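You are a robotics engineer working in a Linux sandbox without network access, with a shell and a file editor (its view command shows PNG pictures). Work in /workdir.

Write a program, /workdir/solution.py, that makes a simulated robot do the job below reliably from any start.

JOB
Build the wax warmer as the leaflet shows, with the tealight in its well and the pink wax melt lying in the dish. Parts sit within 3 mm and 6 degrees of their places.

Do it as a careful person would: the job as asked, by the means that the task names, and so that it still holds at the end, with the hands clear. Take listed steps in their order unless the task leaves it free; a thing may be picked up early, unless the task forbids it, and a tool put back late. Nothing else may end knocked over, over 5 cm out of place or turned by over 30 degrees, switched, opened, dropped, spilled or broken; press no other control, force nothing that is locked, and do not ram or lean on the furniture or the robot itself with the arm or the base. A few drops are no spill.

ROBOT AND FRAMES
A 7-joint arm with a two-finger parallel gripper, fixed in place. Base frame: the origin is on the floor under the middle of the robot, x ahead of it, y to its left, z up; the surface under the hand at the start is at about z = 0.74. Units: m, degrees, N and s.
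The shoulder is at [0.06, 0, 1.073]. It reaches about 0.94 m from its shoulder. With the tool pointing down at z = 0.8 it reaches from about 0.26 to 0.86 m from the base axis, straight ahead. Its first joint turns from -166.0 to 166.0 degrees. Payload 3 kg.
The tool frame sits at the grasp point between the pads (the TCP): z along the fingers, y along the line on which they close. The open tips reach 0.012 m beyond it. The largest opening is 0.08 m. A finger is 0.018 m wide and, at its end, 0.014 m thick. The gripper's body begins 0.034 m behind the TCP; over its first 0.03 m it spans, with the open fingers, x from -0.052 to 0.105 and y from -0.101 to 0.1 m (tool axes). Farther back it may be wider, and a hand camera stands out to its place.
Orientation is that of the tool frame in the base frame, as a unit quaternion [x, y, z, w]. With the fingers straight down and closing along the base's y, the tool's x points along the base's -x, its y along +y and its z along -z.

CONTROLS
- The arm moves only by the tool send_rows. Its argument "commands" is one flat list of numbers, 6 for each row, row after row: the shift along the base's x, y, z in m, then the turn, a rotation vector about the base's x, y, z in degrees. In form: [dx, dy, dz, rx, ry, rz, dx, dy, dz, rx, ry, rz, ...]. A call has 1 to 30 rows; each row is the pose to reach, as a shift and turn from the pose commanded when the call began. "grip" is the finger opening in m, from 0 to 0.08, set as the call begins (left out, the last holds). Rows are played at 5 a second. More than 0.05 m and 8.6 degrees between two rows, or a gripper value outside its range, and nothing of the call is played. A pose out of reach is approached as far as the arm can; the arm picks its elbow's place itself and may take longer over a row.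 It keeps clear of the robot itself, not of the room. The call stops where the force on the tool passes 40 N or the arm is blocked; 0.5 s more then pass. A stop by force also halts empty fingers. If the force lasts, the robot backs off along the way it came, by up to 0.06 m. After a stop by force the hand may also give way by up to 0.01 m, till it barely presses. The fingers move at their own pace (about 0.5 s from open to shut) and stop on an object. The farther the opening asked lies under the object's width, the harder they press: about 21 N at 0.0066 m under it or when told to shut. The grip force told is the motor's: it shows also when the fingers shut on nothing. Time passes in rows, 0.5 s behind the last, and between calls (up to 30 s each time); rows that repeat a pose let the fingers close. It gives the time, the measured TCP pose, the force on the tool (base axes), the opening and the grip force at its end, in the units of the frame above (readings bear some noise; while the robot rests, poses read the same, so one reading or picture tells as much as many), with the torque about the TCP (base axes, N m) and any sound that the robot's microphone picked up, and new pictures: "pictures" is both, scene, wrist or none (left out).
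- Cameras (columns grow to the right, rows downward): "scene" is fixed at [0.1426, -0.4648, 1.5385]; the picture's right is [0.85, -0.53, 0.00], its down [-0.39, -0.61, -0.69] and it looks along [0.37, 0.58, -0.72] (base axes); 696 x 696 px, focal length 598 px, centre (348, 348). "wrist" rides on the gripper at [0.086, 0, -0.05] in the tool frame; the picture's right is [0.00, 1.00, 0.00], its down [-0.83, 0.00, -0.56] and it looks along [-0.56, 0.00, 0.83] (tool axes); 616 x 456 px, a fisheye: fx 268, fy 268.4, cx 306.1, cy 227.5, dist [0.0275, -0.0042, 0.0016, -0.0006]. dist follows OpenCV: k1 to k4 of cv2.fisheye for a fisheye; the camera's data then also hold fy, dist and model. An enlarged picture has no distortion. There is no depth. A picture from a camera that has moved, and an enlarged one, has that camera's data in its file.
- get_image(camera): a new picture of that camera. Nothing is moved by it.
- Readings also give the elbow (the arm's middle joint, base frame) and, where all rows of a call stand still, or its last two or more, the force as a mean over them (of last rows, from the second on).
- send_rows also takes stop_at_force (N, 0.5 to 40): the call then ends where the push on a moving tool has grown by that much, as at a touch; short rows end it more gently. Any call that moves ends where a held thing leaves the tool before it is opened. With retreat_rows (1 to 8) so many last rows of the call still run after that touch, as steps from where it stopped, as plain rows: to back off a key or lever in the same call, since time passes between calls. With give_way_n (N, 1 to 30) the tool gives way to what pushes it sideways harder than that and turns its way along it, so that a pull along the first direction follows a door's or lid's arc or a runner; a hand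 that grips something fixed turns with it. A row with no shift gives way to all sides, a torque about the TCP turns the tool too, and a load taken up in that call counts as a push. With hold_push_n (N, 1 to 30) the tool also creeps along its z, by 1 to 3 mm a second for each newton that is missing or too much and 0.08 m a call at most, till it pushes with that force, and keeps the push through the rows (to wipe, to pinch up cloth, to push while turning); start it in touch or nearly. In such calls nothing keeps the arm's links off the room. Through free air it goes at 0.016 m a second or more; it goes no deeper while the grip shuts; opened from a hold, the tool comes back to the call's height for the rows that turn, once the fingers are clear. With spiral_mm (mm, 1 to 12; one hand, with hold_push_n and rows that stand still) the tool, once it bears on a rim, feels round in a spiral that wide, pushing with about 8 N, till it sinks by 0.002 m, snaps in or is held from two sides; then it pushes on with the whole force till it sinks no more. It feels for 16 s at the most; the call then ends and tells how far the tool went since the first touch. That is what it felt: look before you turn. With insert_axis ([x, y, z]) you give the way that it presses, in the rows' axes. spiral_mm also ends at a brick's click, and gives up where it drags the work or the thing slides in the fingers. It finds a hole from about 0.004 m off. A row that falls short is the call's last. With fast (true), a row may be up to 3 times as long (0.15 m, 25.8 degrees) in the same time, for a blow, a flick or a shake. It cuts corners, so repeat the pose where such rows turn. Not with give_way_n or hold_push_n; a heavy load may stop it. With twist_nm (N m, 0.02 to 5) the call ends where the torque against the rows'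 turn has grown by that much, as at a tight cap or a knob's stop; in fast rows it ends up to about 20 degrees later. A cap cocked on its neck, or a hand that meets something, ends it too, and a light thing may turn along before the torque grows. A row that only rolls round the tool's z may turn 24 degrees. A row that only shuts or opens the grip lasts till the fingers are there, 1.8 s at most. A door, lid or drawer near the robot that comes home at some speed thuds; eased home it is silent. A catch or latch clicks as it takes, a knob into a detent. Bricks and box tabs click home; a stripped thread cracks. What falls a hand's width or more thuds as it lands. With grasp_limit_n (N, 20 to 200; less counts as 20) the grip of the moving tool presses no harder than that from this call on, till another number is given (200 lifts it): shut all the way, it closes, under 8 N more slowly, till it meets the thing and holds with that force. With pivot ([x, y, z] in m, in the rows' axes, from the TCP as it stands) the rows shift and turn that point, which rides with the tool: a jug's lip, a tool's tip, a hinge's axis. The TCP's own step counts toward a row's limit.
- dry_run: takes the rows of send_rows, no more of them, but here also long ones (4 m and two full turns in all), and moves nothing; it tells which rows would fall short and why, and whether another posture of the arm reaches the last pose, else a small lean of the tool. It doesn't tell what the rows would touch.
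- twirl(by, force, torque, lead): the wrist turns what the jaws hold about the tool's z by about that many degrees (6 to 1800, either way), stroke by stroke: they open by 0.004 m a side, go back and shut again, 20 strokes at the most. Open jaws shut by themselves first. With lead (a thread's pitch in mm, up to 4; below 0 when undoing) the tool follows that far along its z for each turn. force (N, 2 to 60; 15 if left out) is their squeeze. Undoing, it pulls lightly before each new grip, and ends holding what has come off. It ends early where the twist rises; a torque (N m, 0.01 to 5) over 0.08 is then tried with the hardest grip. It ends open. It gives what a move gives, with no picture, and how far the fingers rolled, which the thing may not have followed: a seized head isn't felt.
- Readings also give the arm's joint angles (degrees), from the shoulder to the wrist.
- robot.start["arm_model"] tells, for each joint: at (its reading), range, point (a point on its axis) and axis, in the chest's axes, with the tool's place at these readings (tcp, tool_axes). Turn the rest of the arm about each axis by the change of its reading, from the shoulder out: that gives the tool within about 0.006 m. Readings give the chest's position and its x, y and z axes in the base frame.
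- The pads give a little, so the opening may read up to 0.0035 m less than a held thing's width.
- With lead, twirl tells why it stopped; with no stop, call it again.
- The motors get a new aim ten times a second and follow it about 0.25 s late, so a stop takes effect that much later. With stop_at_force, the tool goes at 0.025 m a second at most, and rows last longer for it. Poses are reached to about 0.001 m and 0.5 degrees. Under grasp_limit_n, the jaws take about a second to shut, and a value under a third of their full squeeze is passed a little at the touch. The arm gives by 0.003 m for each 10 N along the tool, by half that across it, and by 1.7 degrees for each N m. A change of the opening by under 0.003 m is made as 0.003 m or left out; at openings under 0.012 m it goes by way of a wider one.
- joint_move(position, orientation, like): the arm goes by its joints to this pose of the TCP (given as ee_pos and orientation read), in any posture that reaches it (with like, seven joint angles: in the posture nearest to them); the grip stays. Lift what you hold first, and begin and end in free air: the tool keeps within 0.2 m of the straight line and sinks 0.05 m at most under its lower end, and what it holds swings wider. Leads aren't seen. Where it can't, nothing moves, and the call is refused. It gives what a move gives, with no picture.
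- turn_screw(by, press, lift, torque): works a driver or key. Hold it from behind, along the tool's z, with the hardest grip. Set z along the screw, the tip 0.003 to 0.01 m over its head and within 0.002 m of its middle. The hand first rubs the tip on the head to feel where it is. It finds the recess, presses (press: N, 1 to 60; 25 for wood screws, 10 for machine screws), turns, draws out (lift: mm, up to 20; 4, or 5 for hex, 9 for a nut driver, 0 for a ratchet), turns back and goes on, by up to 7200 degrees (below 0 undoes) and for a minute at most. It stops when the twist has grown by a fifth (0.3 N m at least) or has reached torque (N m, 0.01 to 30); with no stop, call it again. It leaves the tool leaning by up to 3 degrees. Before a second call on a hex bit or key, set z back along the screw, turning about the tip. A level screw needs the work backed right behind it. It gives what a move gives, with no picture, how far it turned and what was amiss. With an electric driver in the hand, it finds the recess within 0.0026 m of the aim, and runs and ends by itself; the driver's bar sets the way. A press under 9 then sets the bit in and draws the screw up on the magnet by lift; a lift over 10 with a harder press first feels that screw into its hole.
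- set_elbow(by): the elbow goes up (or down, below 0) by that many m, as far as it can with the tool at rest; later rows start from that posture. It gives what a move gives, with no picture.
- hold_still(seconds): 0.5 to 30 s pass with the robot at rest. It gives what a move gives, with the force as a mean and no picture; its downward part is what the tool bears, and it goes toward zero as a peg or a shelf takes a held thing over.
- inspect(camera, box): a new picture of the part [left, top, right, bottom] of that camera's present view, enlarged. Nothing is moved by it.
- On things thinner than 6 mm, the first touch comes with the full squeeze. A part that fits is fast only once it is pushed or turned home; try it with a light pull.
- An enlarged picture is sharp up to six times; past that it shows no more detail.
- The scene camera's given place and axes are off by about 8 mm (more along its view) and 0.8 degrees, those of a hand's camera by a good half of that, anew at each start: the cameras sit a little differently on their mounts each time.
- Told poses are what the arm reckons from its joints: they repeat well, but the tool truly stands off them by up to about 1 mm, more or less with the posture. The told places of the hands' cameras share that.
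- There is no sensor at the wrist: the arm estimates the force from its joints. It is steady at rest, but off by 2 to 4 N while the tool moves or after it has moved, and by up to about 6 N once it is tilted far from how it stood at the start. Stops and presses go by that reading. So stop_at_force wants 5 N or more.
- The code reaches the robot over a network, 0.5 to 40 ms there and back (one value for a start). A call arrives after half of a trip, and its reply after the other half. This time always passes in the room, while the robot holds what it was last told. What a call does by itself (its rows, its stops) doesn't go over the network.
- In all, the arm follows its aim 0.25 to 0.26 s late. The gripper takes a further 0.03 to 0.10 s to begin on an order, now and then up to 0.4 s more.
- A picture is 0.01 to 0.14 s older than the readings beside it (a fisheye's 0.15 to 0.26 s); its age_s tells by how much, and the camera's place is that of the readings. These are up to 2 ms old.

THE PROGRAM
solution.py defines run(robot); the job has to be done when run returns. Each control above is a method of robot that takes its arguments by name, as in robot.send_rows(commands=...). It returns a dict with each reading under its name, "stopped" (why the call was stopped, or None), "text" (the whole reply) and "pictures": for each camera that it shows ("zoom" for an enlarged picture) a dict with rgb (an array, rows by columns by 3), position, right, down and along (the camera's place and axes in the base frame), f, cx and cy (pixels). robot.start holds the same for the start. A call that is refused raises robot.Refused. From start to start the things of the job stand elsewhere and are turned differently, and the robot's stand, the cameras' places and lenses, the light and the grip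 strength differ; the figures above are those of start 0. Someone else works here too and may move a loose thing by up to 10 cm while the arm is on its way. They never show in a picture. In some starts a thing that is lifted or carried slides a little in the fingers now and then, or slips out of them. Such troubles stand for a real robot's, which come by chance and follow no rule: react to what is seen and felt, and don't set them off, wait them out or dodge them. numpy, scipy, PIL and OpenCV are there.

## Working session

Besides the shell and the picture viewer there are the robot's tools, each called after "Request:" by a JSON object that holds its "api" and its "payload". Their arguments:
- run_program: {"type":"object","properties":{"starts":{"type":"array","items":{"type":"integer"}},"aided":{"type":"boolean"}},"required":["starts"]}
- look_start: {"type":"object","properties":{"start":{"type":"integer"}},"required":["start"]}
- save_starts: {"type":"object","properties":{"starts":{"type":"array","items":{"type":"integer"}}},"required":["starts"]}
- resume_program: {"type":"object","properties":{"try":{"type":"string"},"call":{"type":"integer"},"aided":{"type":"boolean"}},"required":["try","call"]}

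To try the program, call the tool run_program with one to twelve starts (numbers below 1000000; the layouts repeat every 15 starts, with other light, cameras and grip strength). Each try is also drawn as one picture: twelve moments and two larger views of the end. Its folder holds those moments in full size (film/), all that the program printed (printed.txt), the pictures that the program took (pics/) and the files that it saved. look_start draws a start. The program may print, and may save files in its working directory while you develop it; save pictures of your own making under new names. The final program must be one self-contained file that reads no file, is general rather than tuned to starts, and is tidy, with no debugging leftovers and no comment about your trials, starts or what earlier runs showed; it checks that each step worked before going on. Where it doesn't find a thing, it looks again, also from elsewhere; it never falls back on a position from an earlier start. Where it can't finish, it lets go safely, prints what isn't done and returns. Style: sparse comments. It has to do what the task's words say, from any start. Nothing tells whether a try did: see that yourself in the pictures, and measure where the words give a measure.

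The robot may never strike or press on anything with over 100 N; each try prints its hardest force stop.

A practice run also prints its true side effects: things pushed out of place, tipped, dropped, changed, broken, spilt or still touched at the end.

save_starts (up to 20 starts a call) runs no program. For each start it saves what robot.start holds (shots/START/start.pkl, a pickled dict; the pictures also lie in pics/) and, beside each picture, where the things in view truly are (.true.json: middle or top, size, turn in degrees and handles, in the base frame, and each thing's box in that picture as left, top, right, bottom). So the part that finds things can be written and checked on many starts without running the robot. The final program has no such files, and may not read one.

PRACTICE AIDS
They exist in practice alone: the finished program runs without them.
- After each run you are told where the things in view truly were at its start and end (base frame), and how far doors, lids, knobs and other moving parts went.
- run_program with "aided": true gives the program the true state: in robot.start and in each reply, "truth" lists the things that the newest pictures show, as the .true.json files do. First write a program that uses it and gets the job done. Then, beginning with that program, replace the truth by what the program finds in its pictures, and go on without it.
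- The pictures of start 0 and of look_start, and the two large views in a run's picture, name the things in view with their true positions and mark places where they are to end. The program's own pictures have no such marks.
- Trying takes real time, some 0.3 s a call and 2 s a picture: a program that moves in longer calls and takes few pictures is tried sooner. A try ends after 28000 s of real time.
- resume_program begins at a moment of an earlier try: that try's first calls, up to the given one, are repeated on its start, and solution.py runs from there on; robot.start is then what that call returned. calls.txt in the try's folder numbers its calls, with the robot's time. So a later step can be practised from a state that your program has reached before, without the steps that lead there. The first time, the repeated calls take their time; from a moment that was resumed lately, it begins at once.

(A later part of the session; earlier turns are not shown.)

```bash
cd /workdir && cat src/a_geometry.py src/b_view.py
```

```text
"""Builds the wax warmer: tealight, three posts, ring, dish, wax melt, in the leaflet's order."""
import copy
import itertools
from collections import namedtuple
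from contextlib import suppress

import cv2
import numpy as np
from numpy.linalg import inv, norm
from scipy.optimize import least_squares, minimize
from scipy.spatial.transform import Rotation

# Lengths are in m, angles in degrees. A part's frame sits in the middle of its underside, z up.
TABLE = 0.74
FOOT_R, FOOT_H, WELL_R, WELL_DEPTH = 0.065, 0.022, 0.0196, 0.006
HOLE_CIRCLE, HOLE_R, HOLE_DEPTH = 0.046, 0.0061, 0.015
POST_R, POST_BEVEL, POST_SHOULDER, POST_H = 0.006, 0.0008, 0.077, 0.085
RING_R, RING_BORE, RING_H, RING_HOLE_R = 0.057, 0.0317, 0.006, 0.0044
REST_L, REST_H, RAIL_W, RAIL_OFFSET = 0.12, 0.012, 0.01, 0.03
TEALIGHT_R, TEALIGHT_H, WAX_R = 0.019, 0.016, 0.0182
MELT_R, MELT_H = 0.017, 0.017
DISH_R, DISH_BORE, DISH_H, DISH_SEAT, DISH_FLOOR, DISH_FLARE = 0.0417, 0.0379, 0.0285, 0.009, 0.0115, 15.0
HOLDER_SIZE, HOLDER_PITCH, HOLDER_DEPTH = (0.14, 0.045, 0.022), 0.045, 0.016
LEAFLET_W, LEAFLET_L, LEAFLET_LEAN, LEAFLET_DEPTH = 0.42, 0.305, 60.0, 0.2
FINGER_TIP = 0.012
UP = np.array([0.0, 0.0, 1.0])

# Outer shapes as (radius, height) pairs.
PROFILES = {
    'foot': [(FOOT_R, 0), (FOOT_R, FOOT_H)],
    'tealight': [(TEALIGHT_R, 0), (TEALIGHT_R, TEALIGHT_H)],
    'post': [(POST_R, 0), (POST_R, POST_SHOULDER), (0.004, 0.082), (0.0023, POST_H)],
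    'ring': [(RING_R, 0), (RING_R, RING_H)],
    'dish': [(0.031, 0), (0.0358, 0.007), (DISH_R, DISH_H - 0.001), (DISH_R - 0.0006, DISH_H)],
    'melt': [(MELT_R, 0), (MELT_R, MELT_H)],
}


def ramp(x, low, high):
    return np.clip((x - low) / (high - low), 0, 1)


def unit(v):
    return v / np.maximum(norm(v, axis=-1, keepdims=True), 1e-12)


def wrap(angle, period=360.0):
    return (angle + period / 2) % period - period / 2


def heading(angle):
    a = np.radians(angle)
    return np.stack([np.cos(a), np.sin(a), np.zeros_like(a)], -1)


def azimuth(v):
    return np.degrees(np.arctan2(v[..., 1], v[..., 0]))


def pose(p=(0, 0, 0), R=np.eye(3)):
    T = np.eye(4)
    T[:3, :3], T[:3, 3] = R, p
    return T


def shift(x=0.0, y=0.0, z=0.0):
    return pose((x, y, z))


def turn(axis, angle):
    return pose(R=Rotation.from_euler(axis, angle, degrees=True).as_matrix())


def nudge(x):
    return pose(x[:3], Rotation.from_rotvec(x[3:6], degrees=True).as_matrix())


def upright(p, yaw=0.0):
    return pose(p) @ turn('z', yaw)


def pointing(axis):
    return pose(R=rotation_between(UP, axis).as_matrix())


def at_height(T, z):
    return shift(z=z - T[2, 3]) @ T


def apply(T, points):
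    return np.asarray(points) @ T[:3, :3].T + T[:3, 3]


def place_of(T):
    return T[..., :3, 3]


def yaw_of(T):
    return float(azimuth(T[:3, 0]))


def lean_of(T):
    return float(np.degrees(np.arccos(np.clip(T[2, 2], -1, 1))))


def gap(A, B):
    return float(norm(place_of(A) - place_of(B)))


def rotation_between(a, b):
    axis = np.cross(a, b)
    return Rotation.from_rotvec(unit(axis) * np.arctan2(norm(axis), a @ b))


def circle(radius, z, n=48):
    return heading(np.arange(n) * 360.0 / n) * radius + UP * z


def solid(profile, n=48):
    return np.vstack([circle(r, z, n) for r, z in profile])


def box(xs, ys, zs, step=1.0):
    """Points on the faces of a box."""
    axes = [np.linspace(a, b, int(np.ceil(abs(b - a) / step)) + 1) for a, b in (xs, ys, zs)]
    points = np.stack(np.meshgrid(*axes), -1).reshape(-1, 3)
    return points[np.any((points == points.min(0)) | (points == points.max(0)), axis=1)]


def kind(name):
    return name.rstrip('123')


def body_of(name, T):
    if name in ('holder', 'rest'):
        x, y, z = HOLDER_SIZE if name == 'holder' else (REST_L, 2 * RAIL_OFFSET + RAIL_W, REST_H)
        return apply(T, box((-x / 2, x / 2), (-y / 2, y / 2), (0, z)))
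    return apply(T, solid(PROFILES[kind(name)], 24))


def half_height(name):
    return body_of(name, np.eye(4))[:, 2].max() / 2


def middle_of(name, T):
    return apply(T, UP * half_height(name))


def end_for_end(name, T):
    return T @ shift(z=2 * half_height(name)) @ turn('y', 180)


def bottom_of(name, T):
    return float(body_of(name, T)[:, 2].min())


def top_of(name, T):
    return float(body_of(name, T)[:, 2].max())


def hole_places(z):
    return heading(np.arange(3) * 120.0) * HOLE_CIRCLE + UP * z


def slot_places():
    return np.array([[i * HOLDER_PITCH, 0, HOLDER_SIZE[2] - HOLDER_DEPTH] for i in (-1, 0, 1)])


def finger_blocks(opening, step=1.0):
    inner = opening / 2
    return [box((-x, x), (side * (inner + y0), side * (inner + y1)), zs, step) for side in (-1, 1)
            for x, y0, y1, zs in ((0.009, 0, 0.014, (-0.008, FINGER_TIP)),
                                  (0.010, 0.005, 0.021, (-0.018, -0.006)),
                                  (0.0105, 0.003, 0.027, (-0.04, -0.018)))]


def leaflet_points(u, s):
    """Places on the printed face, in the frame at the middle of its lower edge (y points back)."""
    u, s = np.broadcast_arrays(np.asarray(u, float), np.asarray(s, float))
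    lean = np.radians(LEAFLET_LEAN)
    return np.stack([u, s * np.cos(lean), s * np.sin(lean)], -1)


class View:
    """One picture with its camera; colours are taken relative to those of the table."""

    def __init__(self, picture, table_colour=None):
        u, _, vt = np.linalg.svd(np.array([picture['right'], picture['down'], picture['along']], float).T)
        self.T = self.told = pose(picture['position'], u @ vt)
        self.focal = np.array([picture['f'], picture.get('fy', picture['f'])], float)
        self.centre = np.array([picture['cx'], picture['cy']], float) - 0.5
        self.dist = picture.get('dist')
        rgb = cv2.GaussianBlur(np.asarray(picture['rgb'], np.float32), (0, 0), 0.9) + 8
        self.size = np.array(rgb.shape[1::-1])
        self.free = np.ones(rgb.shape[:2], np.uint8)
        if self.dist is not None:
            self._hide_lens_border(rgb)
        log = np.log(rgb)
        light, red, blue = log.mean(2), log[..., 0] - log[..., 1], log[..., 2] - log[..., 1]
        plain = (light > 4.2) & (abs(red - 0.04) < 0.12) & (abs(blue + 0.08) < 0.13)
        if plain.sum() < 100:
            plain = light > 0
        if table_colour is None:
            table_colour = np.median(red[plain]), np.median(blue[plain])
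        self.table_colour = table_colour
        level = np.percentile(light[plain], 60)
        self.light, self.red, self.blue = light - level, red - table_colour[0], blue - table_colour[1]
        self.rgb = (rgb / np.exp(level + np.array([table_colour[0], 0, table_colour[1]]))).astype(np.float32)
        self.maps = {}

    def _hide_lens_border(self, rgb):
        rows, cols = np.indices(rgb.shape[:2])
        radius = np.hypot(cols - self.centre[0], rows - self.centre[1])
        lit = rgb.max(2) > 40
        if lit.any():
            self.free[radius > np.percentile(radius[lit], 99.8) - 5] = 0

    @property
    def eye(self):
        return place_of(self.T)

    def map(self, name):
        if name not in self.maps:
            self.maps[name] = np.asarray(MAPS[name](self), np.float32)
        return self.maps[name]

    def project(self, points, T=None):
        T = self.T if T is None else T
        d = (np.asarray(points) - T[:3, 3]) @ T[:3, :3]
        if self.dist is None:
            return d[..., :2] / np.maximum(d[..., 2:], 1e-3) * self.focal + self.centre
        r = np.hypot(d[..., 0], d[..., 1]) + 1e-12
        t = np.arctan2(r, d[..., 2])
        bent = t * np.polyval([*self.dist[::-1], 1.0], np.minimum(t * t, 2.5))
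        return d[..., :2] * (bent / r)[..., None] * self.focal + self.centre

    def ray(self, pixel):
        m = (np.asarray(pixel, float) - self.centre) / self.focal
        if self.dist is None:
            return self.T[:3, :3] @ unit(np.r_[m, 1.0])
        t = bent = norm(m)
        for _ in range(6):
            t = bent / np.polyval([*self.dist[::-1], 1.0], t * t)
        return self.T[:3, :3] @ np.r_[unit(m) * np.sin(t), np.cos(t)]

    def pixel_size(self, point):
        return float(norm(point - self.eye) / self.focal[0])

    def read(self, image, pixels, nearest=False):
        grid = np.clip(pixels, -1e4, 1e4).astype(np.float32)
        flat = grid if grid.ndim == 3 else grid.reshape(1, -1, 2)
        out = cv2.remap(image, flat[..., 0], flat[..., 1], cv2.INTER_NEAREST if nearest else cv2.INTER_LINEAR)
        return out.reshape(grid.shape[:-1] + image.shape[2:])

    def sample(self, name, points):
        """A map's values at these places, and which of the places are in plain sight."""
        pixels = self.project(points)
        return self.read(self.map(name), pixels), self.read(self.free, pixels, True) > 0

    def without(self, bodies, margin=0.001):
        """The same view with what these convex bodies cover left out."""
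        other = copy.copy(self)
        other.free = self.free.copy()
        for body in bodies:
            body = body[unit(body - self.eye) @ self.T[:3, 2] > 0.1]
            if len(body) > 2:
                hull = cv2.convexHull(np.clip(self.project(body), -8000, 8000).round().astype(np.int32))
                cv2.fillConvexPoly(other.free, hull, 0)
                width = int(2 * margin / self.pixel_size(body.mean(0))) + 1
                cv2.polylines(other.free, [hull], True, 0, min(width, 200))
        return other

    def without_hand(self, tool, opening, margin):
        palm = [box((0.0, 0.032), (y, y + 0.02), (-0.05, -0.036)) for y in np.arange(-0.104, 0.1, 0.02)]
        return self.without([apply(tool, b) for b in finger_blocks(opening, 0.01) + palm], margin)


MAPS = {
    'light': lambda v: v.light,
    'yellowness': lambda v: -v.blue,
    'colour': lambda v: v.rgb,
    'shade': lambda v: np.log(v.rgb) * 0.6,
    'cream edge': lambda v: -2.5 * v.blue,
    'dim': lambda v: -v.rgb.mean(2),
    'low red': lambda v: -v.rgb[..., 0],
    'teal edge': lambda v: v.rgb[..., 1:].mean(2) - v.rgb[..., 0],
    'pink edge': lambda v: v.rgb[..., 0] - v.rgb[..., 1],
    'gold edge': lambda v: v.rgb[..., 0] - v.rgb[..., 2],
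    'teal': lambda v: ramp(-v.red, 0.2, 0.4),
    'pink': lambda v: ramp(v.red, 0.15, 0.3) * ramp(v.blue, 0.03, 0.11),
    'wood': lambda v: ramp(-v.blue, 0.12, 0.26) * ramp(v.red, 0.03, 0.12) * ramp(-v.blue - v.red, -0.03, 0.05),
    'brass': lambda v: ramp(-v.blue, 0.36, 0.55) * ramp(-v.blue - v.red, 0.15, 0.3),
    'plain': lambda v: 1 - ramp(np.hypot(v.red, v.blue), 0.1, 0.2),
    'black': lambda v: ramp(-v.light, 0.65, 0.9) * (1 - ramp(np.hypot(v.red, v.blue), 0.2, 0.35)),
}


# An edge is (points, tangents, outward directions, map): the map is high on the inner side.

def subset(edge, chosen):
    return tuple(part[chosen] for part in edge[:3]) + edge[3:]


def rim(radius, z, name, n=60, centre=(0, 0, 0), inward=False, keep=None):
    out = circle(1.0, 0, n)
    edge = out * radius + UP * z + centre, np.cross(UP, out), -out if inward else out, name
    return edge if keep is None else subset(edge, keep(edge[0], edge[2]))


def wall_hidden(eye):
    return lambda points, out: np.sum((eye - points) * out, 1) < 0


def wall_seen(eye):
    return lambda points, out: np.sum((eye - points) * out, 1) > 0


def outline(body, eye, name, spacing=0.002):
    """The contour of a convex body as seen from the eye."""
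    ahead = unit(body.mean(0) - eye)
    side = unit(np.cross(ahead, np.eye(3)[np.argmin(abs(ahead))]))
    rays = body - eye
    flat = rays @ np.c_[side, np.cross(ahead, side)] / np.maximum(rays @ ahead, 1e-3)[:, None]
    corners = body[cv2.convexHull((flat * 1000).astype(np.float32), returnPoints=False).ravel()]
    steps = np.roll(corners, -1, 0) - corners
    ends = np.cumsum(norm(steps, axis=1))
    along = np.arange(spacing / 2, ends[-1], spacing)
    i = np.searchsorted(ends, along)
    tangents = unit(steps[i])
    points = corners[i] + steps[i] - tangents * (ends[i] - along)[:, None]
    out = unit(np.cross(tangents, points - eye))
    return points, tangents, out * np.sign(np.sum(out * (points - body.mean(0)), 1))[:, None], name


def foot_edges(eye, well=True, filled=()):
    edges = [rim(FOOT_R, FOOT_H, 'dim', 120, keep=wall_hidden(eye))] + [rim(WELL_R, FOOT_H, 'colour', 48)] * well
    for i, hole in enumerate(hole_places(FOOT_H)):
        if i in filled:
            points, *rest = outline(solid([(POST_R, 0), (POST_R, POST_SHOULDER - HOLE_DEPTH)]) + hole, eye, 'gold edge', 0.0025)
            edges.append(subset((points, *rest), points[:, 2] < FOOT_H + POST_SHOULDER - HOLE_DEPTH - 0.001))
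        else:
            edges.append(rim(HOLE_R, 0, 'dim', 24, hole))
    return edges


def plain_ring_edges(eye):
    return [outline(solid(PROFILES['ring'], 120), eye, 'low red', 0.003),
            rim(RING_BORE, RING_H, 'low red', inward=True, keep=wall_hidden(eye)),
            rim(RING_BORE, 0, 'low red', inward=True, keep=wall_seen(eye))]


def ring_edges(eye):
    return plain_ring_edges(eye) + [rim(RING_HOLE_R, 0, 'shade', 20, c) for c in hole_places(RING_H)]


def post_edges(eye, buried=0.0):
    end = [(POST_R, buried)] if buried else [(POST_R - POST_BEVEL, 0), (POST_R, POST_BEVEL)]
    edge = outline(solid(end + PROFILES['post'][1:]), eye, 'gold edge', 0.001)
    z = edge[0][:, 2]
    base = z < end[-1][1] + 1e-5
    return [subset(edge, chosen) for chosen in (~base & (z < POST_SHOULDER), base, z > POST_SHOULDER + 0.0047)]


def shaft_edges(eye):
    return post_edges(eye)[:2]


def wax_edges(eye):
    return [rim(WAX_R, TEALIGHT_H, 'cream edge', 72)]


def tealight_edges(eye):
    return wax_edges(eye) + [rim(TEALIGHT_R, 0, 'shade', 60, keep=wall_seen(eye))]


def dish_edges(eye):
    return [outline(solid(PROFILES['dish'][1:], 96), eye, 'teal edge'), rim(DISH_BORE, DISH_H, 'light', inward=True)]


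def melt_edges(eye):
    mean_radius = MELT_R - 0.0007
    return [rim(mean_radius, MELT_H, 'pink edge', 90), rim(mean_radius, 0, 'pink edge', 90, keep=wall_seen(eye))]


def tipped_edges(name, colour):
    """The model of a round part that lies on its side or upside down."""
    profile = PROFILES[name]

    def edges(eye):
        ends = [end for end, way in ((profile[0], -1), (profile[-1], 1)) if way * unit(eye - UP * end[1])[2] > 0.3]
        return [outline(solid(profile), eye, colour, 0.0015)] + [rim(*end, 'shade', keep=wall_seen(eye)) for end in ends]
    return edges


def holder_edges(eye):
    x, y, z = HOLDER_SIZE
    return [outline(box((-x / 2, x / 2), (-y / 2, y / 2), (0, z)), eye, 'gold edge', 0.003)]


def trace(view, edges, T, reach):
    """Looks across each edge for its image: model points, pixels, pixel normals, whether found, which edge."""
    pixel = view.pixel_size(place_of(T))
    step = max(0.5, 0.00012 / pixel)
    half = 3 + max(5, round(reach / pixel / step))
    offsets = np.arange(-half, half + 1) * step
    out = [(np.zeros((0, 3)), np.zeros((0, 2)), np.zeros((0, 2)), np.zeros(0, bool), np.zeros(0, int))]
    for number, (local, tangents, outward, name) in enumerate(edges):
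        pixels = view.project(apply(T, local))
        clear = np.all((pixels > 3) & (pixels < view.size - 4), axis=1)
        if clear.any():
            clear &= view.read(view.free, pixels, True) > 0
        if not clear.any():
            continue
        local, pixels = local[clear], pixels[clear]
        along = unit(view.project(apply(T, local + 1e-4 * tangents[clear])) - pixels)
        across = np.c_[along[:, 1], -along[:, 0]]
        away = view.project(apply(T, local + 1e-4 * outward[clear])) - pixels
        across *= np.where(np.sum(across * away, 1) < 0, -1, 1)[:, None]
        grid = pixels[:, None] + offsets[None, :, None] * across[:, None]
        profile = sum(view.read(view.map(name), grid + 1.3 * k * step * along[:, None]) for k in range(-2, 3)) / 5
        slope = profile[:, :-2] - profile[:, 2:]
        if slope.ndim == 3:
            slope = norm(slope, axis=2) / np.sqrt(3)
        usable = (view.read(view.free, grid, True) > 0) & np.all((grid > 1) & (grid < view.size - 2), axis=2)
        before, here, after = slope[:, :-2], slope[:, 1:-1], slope[:, 2:]
        peaks = (here >= before) & (here >= after) & usable[:, :-4] & usable[:, 4:]
        merit = np.where(peaks, here, 0) * (1 - 0.5 * (offsets[2:-2] / offsets[-1]) ** 2)
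        pick = np.arange(len(local)), merit.argmax(1)
        bend = np.minimum(before[pick] - 2 * here[pick] + after[pick], -1e-9)
        offset = offsets[2:-2][pick[1]] + step / 2 * np.clip((before[pick] - after[pick]) / bend, -1, 1)
        found = peaks[pick] & (here[pick] > 0.009)
        out.append((local, pixels + offset[:, None] * across, across, found, np.full(len(local), number)))
    return tuple(np.concatenate(part) for part in zip(*out))


class Fit:
    """Fits a model's edges to a view. spread: how far the pose may stray along and about the frame's axes."""

    def __init__(self, view, model, guess, spread, reach=0.004, frame=None, tolerance=0.0005):
        frame = guess if frame is None else frame
        inner = inv(frame) @ guess
        spread = np.asarray(spread, float)
        steps = np.diag([1e-5] * 3 + [1e-2] * 3)
        pixel = view.pixel_size(place_of(guess))
        tolerance = max(tolerance, pixel)
        x = np.zeros(6)
        self.view, self.T, self.quality, self.evenness, self.count = view, guess, 0.0, 0.0, 0
        for width in np.geomspace(max(reach, 2 * tolerance), 2 * tolerance, 6):
            local, pixels, normals, found, edge = trace(view, model(apply(inv(self.T), view.eye)), self.T, width)
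            if found.sum() < 12:
                return
            self.points, self.pixels, self.normals = local[found], pixels[found], normals[found]
            noise = 0.0002 * np.sqrt(found.sum() / 25)
            for _ in range(4):
                error = self.misfit(frame @ nudge(x) @ inner) * pixel
                slopes = np.array([(self.misfit(frame @ nudge(x + s) @ inner) * pixel - error) / s.sum()
                                   for s in steps]).T * spread
                weights = 1 / (1 + (error / (width / 3.5)) ** 2) / noise ** 2
                x = x - spread * np.linalg.solve(slopes.T @ (slopes * weights[:, None]) + np.eye(6),
                                                 slopes.T @ (weights * error) + x / spread)
            self.T = frame @ nudge(x) @ inner
        self.inliers = abs(self.misfit(self.T)) * pixel < tolerance
        self.count = int(self.inliers.sum())
        self.quality = self.count / len(found)
        totals = np.bincount(edge)
        matched = np.bincount(edge[found], self.inliers, len(totals))
        self.evenness = float(np.mean((matched / np.maximum(totals, 1))[totals >= min(5, totals.max())]))

    def misfit(self, T, camera=None):
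        return np.sum((self.view.project(apply(T, self.points), camera) - self.pixels) * self.normals, 1)

    def good(self, quality=0.55, count=25):
        return self.quality >= quality and self.count >= count


def best_fit(fit, guess, apart=0.004):
    """Fits from the guess and, unless that matches closely, from places around it."""
    first = fit(guess)
    if first.good(0.93):
        return first
    others = [fit(first.T @ pose(heading(angle) * apart)) for angle in (0, 90, 180, 270)]
    best = max(others, key=lambda f: f.count)
    return best if best.count > first.count + 3 else first


def joint_fit(views, model, guess, middle, tolerance, first_reach):
    """The whole pose of a round part from several views, with the share of its edges that they confirm."""
    spread = np.array([0.01, 0.01, 0.01, 15, 15, 15])
    T = guess
    for reach in np.geomspace(first_reach, 0.002, 3):
        frame = T @ shift(z=middle)
        fits = [Fit(view, model, T, spread * [1, 1, 1, 1, 1, 0.001] * reach / 0.008, reach, frame, tolerance) for view in views]
        if not all(fit.count for fit in fits):
            return 0.0, guess

        def moved(u):
            return frame @ nudge(np.r_[u, 0] * spread) @ shift(z=-middle)

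        def errors(u):
            return np.concatenate([u] + [fit.misfit(moved(u))[fit.inliers] / 2 for fit in fits])
        T = moved(least_squares(errors, np.zeros(5), loss='soft_l1').x)
    still = [0.0003] * 3 + [0.2] * 3
    return float(np.mean([Fit(view, model, T, still, 0.001, tolerance=tolerance).evenness for view in views])), T
```

```bash
cd /workdir && cat src/c_search.py src/e_eyes.py
```

```text
class Plan:
    """A view laid out on a level plane, in which shapes are looked for."""

    def __init__(self, view, z, centre, half, cell=0.002):
        self.view, self.cell = view, cell
        steps = np.arange(-half, half + cell / 2, cell)
        self.points = np.stack(np.broadcast_arrays(centre[0] + steps[None], centre[1] + steps[:, None], z), -1)
        self.pixels = view.project(self.points)
        rays = self.points - view.eye
        distance = norm(rays, axis=2)
        sharp = distance ** 2 / np.maximum(-rays[..., 2], 1e-3) / view.focal[0] < 0.007
        self.free = ((view.read(view.free, self.pixels, True) > 0) & sharp).astype(np.float32)

    def layer(self, name):
        return self.view.read(self.view.map(name), self.pixels)

    def shape(self, size, inside):
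        n = int(np.ceil(size / self.cell))
        y, x = np.mgrid[-n:n + 1, -n:n + 1] * self.cell
        kernel = inside(x, y).astype(np.float32)
        return kernel / kernel.sum()

    def band(self, inner, outer, towards=None):
        def inside(x, y):
            sector = True if towards is None else abs(wrap(np.degrees(np.arctan2(y, x)) - towards)) <= 45
            return (np.hypot(x, y) >= inner) & (np.hypot(x, y) <= outer) & sector
        return self.shape(outer, inside)

    def bar(self, yaw, length, width, margin=0.0):
        """A rectangle, or with a margin a frame of that width around it."""
        def inside(x, y):
            c, s, _ = heading(yaw)
            beyond = np.maximum(abs(x * c + y * s) - length / 2, abs(y * c - x * s) - width / 2)
            return (beyond > 0) & (beyond <= margin) if margin else beyond <= 0
        return self.shape(np.hypot(length, width) / 2 + 1.5 * margin, inside)

    def mean(self, layer, kernel, needed=0.55):
        seen = cv2.filter2D(self.free, -1, kernel, borderType=cv2.BORDER_CONSTANT)
        total = cv2.filter2D(layer * self.free, -1, kernel, borderType=cv2.BORDER_CONSTANT)
        return np.where(seen > needed, total / np.maximum(seen, needed), np.nan)

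    def stands_out(self, name, inner, outer):
        layer = self.layer(name)
        return self.mean(layer, inner) - self.mean(layer, outer, 0.3)

    def peaks(self, score, floor, count=3, apart=0.04):
        score = np.nan_to_num(score, nan=-1.0)
        for _ in range(count):
            at = np.unravel_index(score.argmax(), score.shape)
            if score[at] < floor:
                return
            near = norm(self.points - self.points[at], axis=2) < apart
            middle = self.points[near & (score > 0.95 * score[at])].mean(0)
            yield float(score[at]), middle, at
            score = np.where(near, -1.0, score)


def melt_score(plan):
    return plan.stands_out('pink', plan.band(0, 0.013), plan.band(0.028, 0.038))


def dish_score(plan):
    return plan.stands_out('teal', plan.band(0, 0.036), plan.band(0.056, 0.068))


def ring_score(plan):
    black = plan.layer('black')
    return (plan.mean(black, plan.band(0.035, 0.054)) - plan.mean(black, plan.band(0, 0.024), 0.2)
            - plan.mean(black, plan.band(0.064, 0.076), 0.3))


def tealight_score(plan):
    waxy = plan.layer('light') + 2 * np.clip(plan.layer('yellowness'), -0.03, 0.1)
    inside = plan.band(0, 0.016)
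    top = plan.mean(waxy, inside, 0.8)
    sides = np.sort([np.nan_to_num(top - plan.mean(waxy, plan.band(0.02, 0.026, a), 0.4))
                     for a in range(0, 360, 60)], axis=0)
    even = 1 - ramp(np.sqrt(np.maximum(plan.mean(waxy ** 2, inside, 0.8) - top ** 2, 0)), 0.06, 0.16)
    tint = plan.stands_out('yellowness', inside, plan.band(0.021, 0.03))
    lighter = plan.stands_out('light', inside, plan.band(0.07, 0.085))
    return (np.tanh(sides[:3].mean(0) / 0.2) * even * ramp(tint, 0.005, 0.035) * ramp(lighter, -0.1, 0.03)
            * plan.mean(plan.layer('plain'), inside)
            * (1 - ramp(plan.mean(plan.layer('black'), plan.band(0.03, 0.05), 0.2), 0.3, 0.55)))


def lump_score(plan):
    """High where edges of all directions gather on a bare table, as at a small thing of any shape."""
    slopes = np.gradient(cv2.GaussianBlur(plan.layer('light'), (0, 0), 0.7))
    y, x = slopes / np.maximum(np.hypot(*slopes), 0.025)
    inside = plan.band(0, 0.026)
    xx, yy, xy = (plan.mean(product, inside, 0.6) for product in (x * x, y * y, x * y))
    around = plan.mean(x * x + y * y, plan.band(0.04, 0.055), 0.3)
    return 2 * (xx + yy - np.hypot(xx - yy, 2 * xy) - around) * plan.mean(plan.layer('plain'), inside)


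def foot_score(plan):
    light = plan.layer('light')
    top = plan.band(0.024, 0.058)
    level = plan.mean(light, top)
    sides = np.sort([np.nan_to_num(plan.mean(light, plan.band(0.074, 0.088, a), 0.3) - level, nan=0.1)
                     for a in range(0, 360, 60)], axis=0)
    return (np.tanh(sides[1:4].mean(0) / 0.2) * (1 - ramp(sides[3], 0.55, 0.8))
            * ramp(plan.mean(plan.layer('plain'), top), 0.4, 0.8)
            * (1 - ramp(plan.mean(plan.layer('black'), plan.band(0, 0.075)), 0.15, 0.3))
            * ramp(plan.mean(plan.layer('plain'), plan.band(0.074, 0.088), 0.3), 0.3, 0.7))


# Score, height of the plane above the part's underside, least score.
SEARCHES = {
    'melt': (melt_score, MELT_H / 2, 0.45),
    'dish': (dish_score, 0.018, 0.45),
    'ring': (ring_score, RING_H / 2, 0.45),
    'tealight': (tealight_score, TEALIGHT_H, 0.3),
    'lump': (lump_score, 0.012, 0.7),
    'foot': (foot_score, FOOT_H * 0.7, 0.35),
}


def search(view, name, centre, radius, z=TABLE, strictness=1.0):
    """Places where a part may stand, the likeliest first, as (score, pose)."""
    if name == 'holder':
        return search_holder(view, centre, radius)
    if kind(name) == 'post':
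        return search_post(view, centre, radius)
    scorer, height, floor = SEARCHES[name]
    fine = radius < 0.3 or name in ('tealight', 'lump')
    plan = Plan(view, z + height, centre, radius + 0.09, 0.002 if fine else 0.003)
    score = np.where(norm(plan.points[..., :2] - centre[:2], axis=2) <= radius, scorer(plan), np.nan)
    return [(s, upright([p[0], p[1], z])) for s, p, _ in plan.peaks(score, floor * strictness)]


def search_holder(view, centre, radius):
    length, width, height = HOLDER_SIZE
    plan = Plan(view, TABLE + 0.6 * height, centre, radius + 0.09, 0.003 if radius < 0.3 else 0.004)
    yaws = np.arange(0, 180, 7.5)
    scores = np.nan_to_num([plan.stands_out('wood', plan.bar(a, length, width), plan.bar(
        a, length + 0.016, width + 0.016, 0.014)) for a in yaws], nan=-1.0)
    return [(s, upright([p[0], p[1], TABLE], yaws[scores[:, at[0], at[1]].argmax()]))
            for s, p, at in plan.peaks(scores.max(0), 0.55, apart=0.1)]


def search_post(view, centre, radius):
    """Patches of brass that may be a post, each as a pose that lies on the table."""
    brass = cv2.morphologyEx(((view.map('brass') > 0.4) * view.free).astype(np.uint8), cv2.MORPH_CLOSE, np.ones((3, 3)))
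    _, _, stats, middles = cv2.connectedComponentsWithStats(brass)
    found = []
    for area, pixel in zip(stats[1:, cv2.CC_STAT_AREA], middles[1:]):
        ray = view.ray(pixel)
        if area > 12 and ray[2] < -0.2:
            p = view.eye + ray * (TABLE + POST_R - view.eye[2]) / ray[2]
            share = area * view.pixel_size(p) ** 2 / (2 * POST_R * POST_H)
            if 0.12 < share < 5 and norm((p - centre)[:2]) < radius:
                found.append((min(share, 1.0), pose(p) @ turn('y', 90) @ shift(z=-POST_H / 2)))
    return sorted(found, key=lambda f: -f[0])[:3]


def post_directions(views, middle):
    """The poses, end for end but not tip down, of a post whose axis runs through brass in all the views."""
    def score(x):
        axis = heading(x[3]) * np.cos(np.radians(x[4])) + UP * np.sin(np.radians(x[4]))
        line = middle + x[:3] / 1000 + np.linspace(-0.054, 0.054, 37)[:, None] * axis
        weights = np.where(abs(np.linspace(-0.054, 0.054, 37)) < POST_H / 2, 1.0, -0.7)
        total = 0.0
        for view, soft in zip(views, softened):
            pixels = view.project(line)
            total += weights @ np.where(view.read(view.free, pixels, True) > 0, view.read(soft, pixels) - 0.3, 0)
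        return total, axis
    softened = [cv2.GaussianBlur(view.map('brass'), (0, 0), 0.003 / view.pixel_size(middle)) for view in views]
    start = max((np.array([0, 0, 0, a, e]) for a in range(0, 360, 8) for e in (0, 15, 30, 50, 70, 88)), key=lambda x: score(x)[0])
    simplex = np.vstack([start, start + np.diag([5.0] * 5)])
    best = minimize(lambda x: -score(x)[0], start, method='Nelder-Mead', options={'initial_simplex': simplex}).x
    axis = score(best)[1]
    return [pose(middle + best[:3] / 1000) @ pointing(way * axis) @ shift(z=-POST_H / 2)
            for way in (1, -1) if way * axis[2] > -0.77]


def ways_to_lie(name, middle):
    """Rough poses of a round part: flat, leaning, on its side and upside down."""
    turns = [(0, 0)] + [(a, 20) for a in range(0, 360, 90)]
    if name in ('tealight', 'melt'):
        turns += [(a, 90) for a in range(0, 180, 30)]
    if name in ('tealight', 'dish'):
        turns += [(0, 180)]
    return [upright(middle, a) @ turn('y', lean) @ shift(z=-half_height(name)) for a, lean in turns]


def wick_shows(views, T):
    """Above zero if a wick shows at this end of the tealight, below if it is bare, zero if it is hidden."""
    wick, steps = apply(T, UP * (TEALIGHT_H + 0.001)), np.arange(-0.006, 0.0061, 0.0002)
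    brush = cv2.getStructuringElement(cv2.MORPH_ELLIPSE, (13, 13))
    marks = []
    for view in views:
        patch, seen = view.sample('light', wick + steps[:, None] * view.T[:3, 0] + steps[:, None, None] * view.T[:3, 1])
        if seen.all() and unit(view.eye - wick) @ T[:3, 2] > 0.1:
            patch = cv2.GaussianBlur(patch, (0, 0), 1.5)
            thin = cv2.morphologyEx(patch, cv2.MORPH_CLOSE, brush) - cv2.morphologyEx(patch, cv2.MORPH_OPEN, brush)
            marks.append(thin[13:-13, 13:-13].max() - 0.05)
    return max(marks, default=0.0)


def crossing(views, points):
    """Where the lines of sight from the views through these points meet, and by how much they miss."""
    rays = [unit(p - view.eye) for view, p in zip(views, points)]
    across = [np.eye(3) - np.outer(ray, ray) for ray in rays]
    p = np.linalg.lstsq(sum(across), sum(A @ view.eye for A, view in zip(across, views)), rcond=None)[0]
    return p, max(norm(A @ (p - view.eye)) for A, view in zip(across, views))


def standing_posts(view, points):
    """How much it looks as if a post rose from a hole at each of these places."""
    rays, height = points - view.eye, POST_H - HOLE_DEPTH
    side, ahead = unit(np.cross(rays, UP)), unit(rays * [1, 1, 0])

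    def brass(offset):
        value, seen = view.sample('brass', points + offset)
        return np.where(seen, value, 0.3)
    shaft = np.mean([brass(UP * z + side * s) for z in np.linspace(0, height - 0.012, 5) for s in (-0.003, 0.003)], 0)
    beyond = np.mean([brass(-ahead * 0.01), brass(UP * height + ahead * 0.007)], 0)
    return (0.9 * shaft - 0.45 * beyond).astype(np.float32)


def find_foot_holes(view, foot, posts=False):
    """The foot's pose by its three holes, dark or with posts in them, with how plainly they show."""
    plan = Plan(view, foot[2, 3] + FOOT_H, place_of(foot), 0.11, 0.001)
    dark = -plan.stands_out('light', plan.band(0, 0.005), plan.band(0.008, 0.012))
    dark = np.clip(np.nan_to_num(dark, nan=0.15), 0, 0.9).astype(np.float32)
    if posts:
        dark = np.maximum(dark, standing_posts(view, plan.points))
    middle, reach, best = len(dark) // 2, 48, (0.0, foot)
    for yaw in np.arange(0, 120, 2.0):
        cells = middle + np.round(heading(yaw + np.arange(3) * 120.0) * HOLE_CIRCLE / plan.cell).astype(int)
        each = [dark[y - reach:y + reach + 1, x - reach:x + reach + 1] for x, y, _ in cells]
        score = (np.min(each, 0) + np.mean(each, 0)) / 2
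        row, col = np.unravel_index(score.argmax(), score.shape)
        if score[row, col] > best[0]:
            p = plan.points[middle - reach + row, middle - reach + col]
            best = float(score[row, col]), upright(p - UP * FOOT_H, yaw)
    return best


def find_ring_holes(view, ring, yaws):
    """The ring turned about its axis to where the rims of its holes show best."""
    out = circle(1.0, 0, 24)
    centres = heading(yaws[:, None] + np.arange(3) * 120.0).reshape(len(yaws), 3, 1, 3) * HOLE_CIRCLE + UP * RING_H

    def shade(radius):
        return view.sample('shade', apply(ring, (centres + out * radius).reshape(len(yaws), -1, 3)))
    (inside, seen), (outside, also_seen) = shade(RING_HOLE_R - 0.0009), shade(RING_HOLE_R + 0.0009)
    plain = shade(RING_HOLE_R + 0.0027)[0]
    step = np.minimum(norm(inside - outside, axis=2), 0.25) - np.minimum(norm(outside - plain, axis=2), 0.25)
    return ring @ turn('z', yaws[np.argmax((step * (seen & also_seen)).sum(1))])


def find_rest(view, ring):
    """The pose of the two wooden rails that show around and inside the ring, or None."""
    plan = Plan(view, TABLE + REST_H - 0.003, place_of(ring), 0.09)
    rays = plan.points - view.eye
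    level = plan.points + rays * (ring[2, 3] + RING_H / 2 - plan.points[..., 2:]) / rays[..., 2:]
    radius = norm((level - place_of(ring))[..., :2], axis=2)
    wood = ((plan.layer('wood') - 0.3) * plan.free * ((radius < RING_BORE) | (radius > RING_R))).astype(np.float32)
    near = norm((plan.points - place_of(ring))[..., :2], axis=2) < 0.02
    best = 0.04, None
    for yaw in np.arange(0, 180, 3.0):
        c, s, _ = heading(yaw)
        rails = plan.shape(0.072, lambda x, y: (abs(x * c + y * s) < REST_L / 2)
                           & (abs(abs(y * c - x * s) - RAIL_OFFSET) < RAIL_W / 2))
        score = cv2.filter2D(wood, -1, rails) * near
        if score.max() > best[0]:
            best = score.max(), upright(np.r_[plan.points.reshape(-1, 3)[score.argmax(), :2], TABLE], yaw)
    return best[1]


LEAFLET_PINK = leaflet_points([-0.014, 0.052, -0.05, 0.153], [0.127, 0.106, 0.097, 0.066])
LEAFLET_TEAL = leaflet_points([-0.116, -0.152, 0.031, 0.073, 0.133, 0.173, 0.153, 0.153],
                              [0.127, 0.091, 0.109, 0.107, 0.066, 0.066, 0.046, 0.086])


def find_leaflet(view):
    """The leaflet's pose by the pink and teal spots of its print, with a score."""
    soft = {name: cv2.GaussianBlur(view.map(name) * view.free, (0, 0), 1.2) for name in ('pink', 'teal')}

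    def score(x):
        T = upright([x[0], x[1], TABLE], x[2])
        if (view.eye - place_of(T)) @ T[:3, 1] > 0.2:
            return 0.0
        return sum(view.read(soft[name], view.project(apply(T, spots))).mean()
                   for name, spots in (('pink', LEAFLET_PINK), ('teal', LEAFLET_TEAL))) / 2
    _, _, stats, blobs = cv2.connectedComponentsWithStats((soft['pink'] > 0.4).astype(np.uint8))
    trials = []
    for blob in blobs[1:][np.argsort(-stats[1:, cv2.CC_STAT_AREA])[:8]]:
        ray = view.ray(blob)
        for spot in LEAFLET_PINK if ray[2] < -0.05 else []:
            at = view.eye + ray * (TABLE + spot[2] - view.eye[2]) / ray[2]
            for yaw in azimuth(at) - 90 + np.arange(-75, 76, 3.0):
                trials.append(np.r_[(at - apply(turn('z', yaw), spot))[:2], yaw])
    if not trials:
        return 0.0, None
    start = max(trials, key=score)
    simplex = np.vstack([start, start + np.diag([0.004, 0.004, 2.0])])
    best = minimize(lambda x: -score(x), start, method='Nelder-Mead', options={'initial_simplex': simplex})
    return -best.fun, upright([best.x[0], best.x[1], TABLE], best.x[2])


def leaflet_face(leaflet):
    u, s = np.meshgrid(np.linspace(-LEAFLET_W / 2, LEAFLET_W / 2, 9), [0.005, LEAFLET_L / 2, LEAFLET_L])
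    face = apply(leaflet, leaflet_points(u, s))
    return [face[:, i:i + 2].reshape(-1, 3) for i in range(8)]


def scan(view, model, guess, frame, ranges, count=3):
    """The poses that best suit the model's edges, of those shifted along the frame's z and turned about its x and y."""
    grid = np.stack(np.meshgrid(0, 0, *ranges, 0), -1).reshape(-1, 6)
    moves = np.tile(np.eye(4), (len(grid), 1, 1))
    moves[:, :3, 3], moves[:, :3, :3] = grid[:, :3], Rotation.from_rotvec(grid[:, 3:], degrees=True).as_matrix()
    poses = frame @ moves @ inv(frame) @ guess
    score = np.zeros(len(poses))
    for points, _, out, name in model(apply(inv(guess), view.eye)):
        if view.map(name).ndim == 2 and len(points):
            every = slice(None, None, 1 + len(points) // 70)
            (inner, seen), (outer, also_seen) = (
                view.sample(name, (points + d * out)[every] @ poses[:, :3, :3].swapaxes(1, 2) + poses[:, None, :3, 3])
                for d in (-0.0015, 0.0015))
            score += (np.tanh((inner - outer) / 0.15) * (seen & also_seen)).mean(1)
    return poses[np.argsort(-score)[:count]]


class Eyes:
    """The cameras, with the correction of the hand camera's mount."""

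    def __init__(self, robot, arm):
        self.robot, self.arm = robot, arm
        self.lens = View(robot.start['pictures']['wrist'])
        self.told_mount = inv(arm.tool) @ self.lens.told
        self.mount = np.eye(4)
        self.offset = np.zeros(3)
        self.margin = 0.004
        self.table_colour = None

    @property
    def camera(self):
        return self.arm.tool @ self.told_mount @ self.mount

    def view(self, picture):
        view = View(picture, self.table_colour)
        view.tool = self.arm.tool
        self.correct(view)
        return view.without_hand(view.tool, self.arm.opening, self.margin)

    def correct(self, view):
        view.T = pose(-self.offset) @ view.told @ self.mount

    def wide(self):
        return self.view(self.robot.get_image(camera='wrist')['pictures']['wrist'])

    def scene(self):
        return View(self.robot.get_image(camera='scene')['pictures']['scene'])

    def close_up(self, points, margin=0.008):
        pixels = self.lens.project(points, self.camera)
        border = margin * self.lens.focal[0] / norm(np.mean(points, 0) - place_of(self.camera))
        middle = (pixels.min(0) + pixels.max(0)) / 2
        half = np.maximum(np.ptp(pixels, axis=0) / 2 + border, 55)
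        low, high = np.maximum(middle - half, 0), np.minimum(middle + half, self.lens.size)
        corner = np.maximum(abs(low - self.lens.centre), abs(high - self.lens.centre))
        if np.any(high - low < 50) or norm(corner) > 0.95 * self.lens.focal[0]:
            return self.wide()
        reply = self.robot.inspect(camera='wrist', box=[int(v) for v in np.r_[low, high]])
        return self.view(reply['pictures']['zoom'])

    def calibrate(self, fits):
        """Finds the mount under which several views of the foot agree; gives the foot's pose."""
        tools = np.array([fit.view.tool for fit in fits])
        terms = np.vstack([np.c_[T[:3, :3], np.eye(3, 2)] for T in tools])
        levers = np.array([place_of(fit.view.told) for fit in fits]) - place_of(tools)
        self.offset[:2] = np.linalg.lstsq(terms, levers.ravel(), rcond=None)[0][3:]
        foot = upright(np.r_[fits[-1].T[:2, 3], TABLE], yaw_of(fits[-1].T))
        spread = np.r_[[0.004] * 3, [0.6] * 3, 0.02, 0.02, 0.0005, 5.0, np.tile([0.0004] * 3 + [0.08] * 3, len(fits))]

        def unpack(u):
            x = u * spread
            return nudge(x[:6]), foot @ upright(x[6:9], x[9]), x[10:].reshape(-1, 6)

        def errors(u):
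            mount, T, slack = unpack(u)
            out = [u]
            for fit, s in zip(fits, slack):
                same = T @ turn('z', 120 * round(wrap(yaw_of(fit.T) - yaw_of(T)) / 120))
                error = fit.misfit(same @ nudge(s), pose(-self.offset) @ fit.view.told @ mount)[fit.inliers]
                out.append(error / (0.4 * np.sqrt(len(error) / 30)))
            return np.concatenate(out)
        result = least_squares(errors, np.zeros(len(spread)))
        self.mount, foot, slack = unpack(result.x)
        self.margin = 0.0012
        return foot, float(abs(slack[:, :3]).max())
```

```bash
cd /workdir && cat src/d_arm.py
```

```text
class Trouble(Exception):
    """A step did not work; it may be tried again."""


class Dropped(Trouble):
    """The load left the fingers."""


class Blocked(Trouble):
    """The arm was stopped on its way."""


class Hemmed(Trouble):
    """There is no room to take a part where it lies."""


class Missed(Trouble):
    """Taking or setting down did not work in this pose of the tool."""

    def __init__(self, message, tool):
        super().__init__(message)
        self.tool = tool


DOWN = pose(R=np.diag([-1.0, 1.0, -1.0]))


def tilted(tilt):
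    """The tool pointing down; a positive tilt lowers the camera's side."""
    return turn('y', -tilt) @ DOWN


def tip_depth(tilt):
    return FINGER_TIP * np.cos(np.radians(tilt)) + 0.009 * abs(np.sin(np.radians(tilt)))


def pad_frame(tool):
    """The middle of the pads, turned about their closing line so that z points down."""
    return tool @ shift(z=0.004) @ turn('y', np.degrees(np.arctan2(-tool[2, 0], -tool[2, 2])))


def spun(angles):
    return np.array([turn('z', a) for a in angles])


def turn_size(A, B):
    return np.degrees(np.arccos(np.clip((np.sum(A[..., :3, :3] * B[..., :3, :3], (-2, -1)) - 1) / 2, -1, 1)))


class Arm:
    def __init__(self, robot):
        self.robot = robot
        self.note(robot.start)
        self.aim = self.tool
        self.least_width = None
        model = robot.start['arm_model']
        points, axes = np.array(model['point']), np.array(model['axis'])
        self.shoulder = np.array(robot.start['chest position']) + points[0]
        self.upper, self.fore = norm(points[3] - points[0]), norm(points[4] - points[3])
        self.crook = np.arccos(unit(points[4] - points[3]) @ unit(axes[4]))
        to_tool = np.array(model['tcp']) - points[4]
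        self.drop = to_tool @ model['tool_axes'][2]
        self.offset = np.sqrt(to_tool @ to_tool - self.drop ** 2)
        self.roll_range = model['range'][6]

    def note(self, reading):
        self.reading = reading
        self.tool = pose(reading['ee_pos'], Rotation.from_quat(reading['orientation']).as_matrix())
        self.opening = reading['grip_width']

    @property
    def roll(self):
        return float(self.posture(self.aim)[3])

    def posture(self, tools):
        """With the elbow up: how stretched the arm is, and about the angles of its last three joints."""
        z = tools[..., :3, 2]
        knuckle = place_of(tools) - z * self.drop
        outward = unit((knuckle - self.shoulder) * [1, 1, 0])
        forearm = outward
        for _ in range(5):
            back = -unit(forearm - z * np.sum(forearm * z, -1, keepdims=True))
            span = knuckle + back * self.offset - self.shoulder
            length = norm(span, axis=-1, keepdims=True)
            along = span / length
            below = unit(along * along[..., 2:] - UP)
            cosine = (length ** 2 + self.fore ** 2 - self.upper ** 2) / (2 * length * self.fore)
            angle = np.arccos(np.clip(cosine, -1, 1)) + self.crook
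            forearm = along * np.cos(angle) + below * np.sin(angle)
        bend = unit(z - forearm * np.sum(forearm * z, -1, keepdims=True))
        swivel = np.degrees(np.arccos(np.clip(np.sum(bend * (below * np.cos(angle) - along * np.sin(angle)), -1), -1, 1)))
        flex = np.degrees(np.arccos(np.clip(np.sum(forearm * z, -1), -1, 1)))
        x = tools[..., :3, 0]
        roll = np.degrees(np.arctan2(np.sum(np.cross(back, x) * z, -1), np.sum(back * x, -1)))
        middle = np.mean(self.roll_range)
        return length[..., 0] / (self.upper + self.fore), swivel, flex, middle + wrap(roll - middle)

    def strain(self, tools):
        """How awkward these poses are for the arm; infinite where it cannot take them."""
        stretch, swivel, flex, roll = self.posture(tools)
        spare = np.minimum(roll - self.roll_range[0], self.roll_range[1] - roll)
        cost = (6 * ramp(stretch, 0.955, 0.993) ** 2 + 3 * (1 - ramp(spare, 8, 35)) + abs(roll) / 200
                + 3 * (1 - ramp(flex, 5, 18)) + 3 * ramp(swivel, 50, 130))
        return np.where((stretch < 0.993) & (stretch > 0.4) & (spare > 8) & (swivel < 130), cost, np.inf)

    def line(self, start, goal):
        """Closely spaced poses to the goal, turning the way that the last joint allows."""
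        swings = [rotation_between(-UP, T[:3, 2]) for T in (start, goal)]
        yaws = [azimuth(-s.inv().apply(T[:3, 0])) for s, T in zip(swings, (start, goal))]
        rolls = self.posture(np.array([start, goal]))[3]
        swept = wrap(azimuth(place_of(goal) - self.shoulder) - azimuth(place_of(start) - self.shoulder))
        expected = swept - (rolls[1] - rolls[0])
        spin = wrap(yaws[1] - yaws[0])
        if abs(spin) > 25:
            spin = expected + wrap(spin - expected)
        a, b = (s.as_rotvec() for s in swings)
        n = int(np.ceil(max(gap(start, goal) / 0.01, (abs(spin) + np.degrees(norm(b - a))) / 4, 1)))
        t = np.arange(1, n + 1)[:, None] / n
        poses = np.tile(np.eye(4), (n, 1, 1))
        poses[:, :3, 3] = place_of(start) + t * (place_of(goal) - place_of(start))
        poses[:, :3, :3] = (Rotation.from_rotvec(a + t * (b - a))
                            * Rotation.from_euler('z', yaws[0] + t * spin, degrees=True)).as_matrix() @ DOWN[:3, :3]
        return poses

    def send(self, poses, **options):
        """Plays these poses as rows; tells whether the call ran to its end."""
        start, poses = self.aim, np.asarray(poses)
        turns = Rotation.from_matrix(poses[:, :3, :3] @ start[:3, :3].T).as_rotvec(degrees=True)
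        rows = np.c_[place_of(poses) - place_of(start), turns]
        self.note(self.robot.send_rows(commands=[round(float(v), 6) for v in rows.ravel()], **options))
        stopped = self.reading['stopped']
        self.aim = poses[-1]
        way = place_of(self.aim) - place_of(start)
        if stopped and "row's line" in stopped and turn_size(start, self.aim) < 1:
            along = unit(way) * ((place_of(self.tool) - place_of(start)) @ unit(way))
            self.aim = pose(place_of(start) + along, start[:3, :3])
        elif stopped or 'hold_push_n' in options or gap(self.tool, self.aim) > 0.004:
            self.aim = self.tool
        if self.least_width and (self.opening < self.least_width or stopped and 'left the tool' in stopped):
            self.least_width = None
            raise Dropped('it slipped out of the fingers')
        return not stopped

    def follow(self, path, speed=0.2, **options):
        """Goes along closely spaced poses, starting and ending gently."""
        path = np.concatenate([self.aim[None], path])
        moves = norm(np.diff(place_of(path), axis=0), axis=1) / (speed / 5)
        turns = turn_size(path[1:], path[:-1]) / min(8.0, 50 * speed)
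        done = np.r_[0, np.cumsum(np.maximum(np.maximum(moves, turns), 1e-6))]
        n = int(np.ceil(done[-1])) + (2 if done[-1] > 1.5 else 0)
        pace = np.minimum(1, np.minimum(np.arange(1, n + 1), np.arange(n, 0, -1)) / 2.0)
        rows = []
        for mark in np.cumsum(pace) / pace.sum() * done[-1]:
            i = min(np.searchsorted(done, mark), len(done) - 1)
            part = (mark - done[i - 1]) / (done[i] - done[i - 1])
            step = inv(path[i - 1]) @ path[i]
            turned = Rotation.from_matrix(step[:3, :3]).as_rotvec(degrees=True)
            rows.append(path[i - 1] @ nudge(np.r_[place_of(step), turned] * part))
        if 'stop_at_force' not in options:
            rows += rows[-1:] * 2
        while rows:
            swept = np.cumsum(turn_size(np.array(rows), np.array([self.aim] + rows[:-1])))
            count = min(30, max(1, int(np.searchsorted(swept, 120))))
            if not self.send(rows[:count], **options):
                return False
            rows = rows[count:]
        return True

    def move(self, goal, speed=0.1, **options):
        if not self.follow(self.line(self.aim, goal), speed, **options):
            raise Blocked(self.reading['stopped'])

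    def feel(self, goal, force=7.0, speed=0.05):
        """Goes slowly towards the goal, up to a touch; tells how far short it ended."""
        self.follow(self.line(self.aim, goal), speed, stop_at_force=force)
        return gap(goal, self.aim)

    def rise(self, height, speed=0.1):
        self.move(shift(z=height) @ self.aim, speed)

    def rest(self, rows=2, **options):
        self.send([self.aim] * rows, **options)

    def open(self, opening):
        self.least_width = None
        self.rest(2, grip=float(np.clip(opening, 0, 0.08)))

    def shut(self, squeeze=30):
        self.rest(5, grip=0.0, grasp_limit_n=squeeze)


HAND = np.vstack([
    box((-0.03, 0.03), (-0.101, 0.101), (-0.05, -0.036), 0.01),
    box((-0.032, 0.032), (-0.104, 0.104), (-0.125, -0.06), 0.03),
    box((-0.052, -0.035), (-0.03, 0.03), (-0.1, -0.045), 0.015),
    apply(shift(0.0935, 0, -0.0605) @ turn('y', -34), box((-0.016, 0.016), (-0.016, 0.016), (-0.014, 0.014), 0.011)),
    np.linspace([0.08, 0, -0.075], [0.045, 0, -0.11], 4),
    solid([(0.05, -0.13), (0.06, -0.17), (0.09, -0.2), (0.09, -0.27)], 12),
])


class World:
    """Where things stand, and how much room they leave the hand."""

    def __init__(self):
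        self.poses, self.parents = {}, {}
        self.leaflet = None
        self.held = None

    def put(self, name, T):
        if name in self.poses:
            change = T @ inv(self.poses[name])
            for child in [c for c, parent in self.parents.items() if parent == name]:
                self.poses[child] = change @ self.poses[child]
        self.poses[name] = T

    def attach(self, name, T, parent):
        self.poses[name], self.parents[name] = T, parent

    def forget(self, name):
        self.poses.pop(name, None)
        self.parents.pop(name, None)

    def columns(self):
        """Upright cylinders that enclose the things: name, x, y, radius, top."""
        for name, T in self.poses.items():
            if name == 'rest':
                yield name, T[0, 3], T[1, 3], 0.07, TABLE + REST_H
            elif name == 'holder':
                for p in apply(T, np.linspace([-0.054, 0, 0], [0.054, 0, 0], 5)):
                    yield name, p[0], p[1], 0.028, TABLE + HOLDER_SIZE[2]
            elif kind(name) == 'post' and lean_of(T) > 8:
                for p in apply(T, np.linspace(0.005, POST_H - 0.005, 8)[:, None] * UP):
                    yield name, p[0], p[1], POST_R + 0.001, p[2] + POST_R
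            else:
                body = body_of(name, T)
                middle = body.mean(0)
                yield name, middle[0], middle[1], norm((body - middle)[:, :2], axis=1).max(), body[:, 2].max()

    def clearance(self, points, ignoring=None):
        """How far these places are from the nearest thing, seen from above."""
        columns = np.array([column[1:4] for column in self.columns() if column[0] != ignoring])
        apart = (norm(points[..., None, :2] - columns[:, :2], axis=-1) - columns[:, 2]).min(-1)
        if self.leaflet is not None:
            p = apply(inv(self.leaflet), points)
            apart = np.minimum(apart, np.maximum(-p[..., 1], abs(p[..., 0]) - LEAFLET_W / 2))
        return apart

    def tallest(self, start, goal):
        """The highest top near the way between two poses."""
        way = np.linspace(start[:2, 3], goal[:2, 3], 20)
        return max([top for _, x, y, radius, top in self.columns() if norm(way - [x, y], axis=1).min() < radius + 0.15],
                   default=TABLE + FOOT_H)

    def fallen(self, name, place):
        """The highest that a part could come to rest if it fell here."""
        reach = PROFILES[kind(name)][-1][0]
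        tops = [top for other, x, y, radius, top in self.columns()
                if kind(name) != 'post' and other != name and norm(place[:2] - [x, y]) < radius + reach]
        return upright([place[0], place[1], max(tops, default=TABLE)])

    def hang(self, tool, opening):
        """How far the hand and its load reach below the grasp point."""
        load = [body_of(*self.held)] if self.held else []
        return -float((np.vstack([HAND] + finger_blocks(opening) + load) @ tool[2, :3]).min())

    def room(self, tools, opening, touching=(), load=True):
        """Least distance from the hand to anything; fingers and load may meet the things named in touching."""
        near = finger_blocks(opening, 0.009)
        if self.held and load:
            near.append(body_of(*self.held))
        local = np.vstack([HAND] + near).astype(np.float32)
        tools = np.asarray(tools, np.float32)
        points = local @ tools[:, :3, :3].swapaxes(1, 2) + tools[:, None, :3, 3]

        def checked(name):
            return points[:, :len(HAND)] if name in touching else points
        room = checked('table')[..., 2].min(1) - TABLE
        low, high = points.min((0, 1)), points.max((0, 1))
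        for name, x, y, radius, top in self.columns():
            if max(low[0] - x, x - high[0], low[1] - y, y - high[1]) - radius < 0.05 and low[2] - top < 0.05:
                p = checked(name)
                beside = np.hypot(p[..., 0] - x, p[..., 1] - y) - radius
                room = np.minimum(room, np.maximum(beside, p[..., 2] - top).min(1))
        if self.leaflet is not None:
            p = apply(inv(self.leaflet).astype(np.float32), points)
            c, s, _ = heading(LEAFLET_LEAN)
            outside = np.max([p[..., 2] * c - p[..., 1] * s, abs(p[..., 0]) - LEAFLET_W / 2,
                              p[..., 1] - LEAFLET_DEPTH, p[..., 2] - LEAFLET_L * s], 0)
            room = np.minimum(room, outside.min(1) - 0.004)
        return np.minimum(room, 0.05)
```

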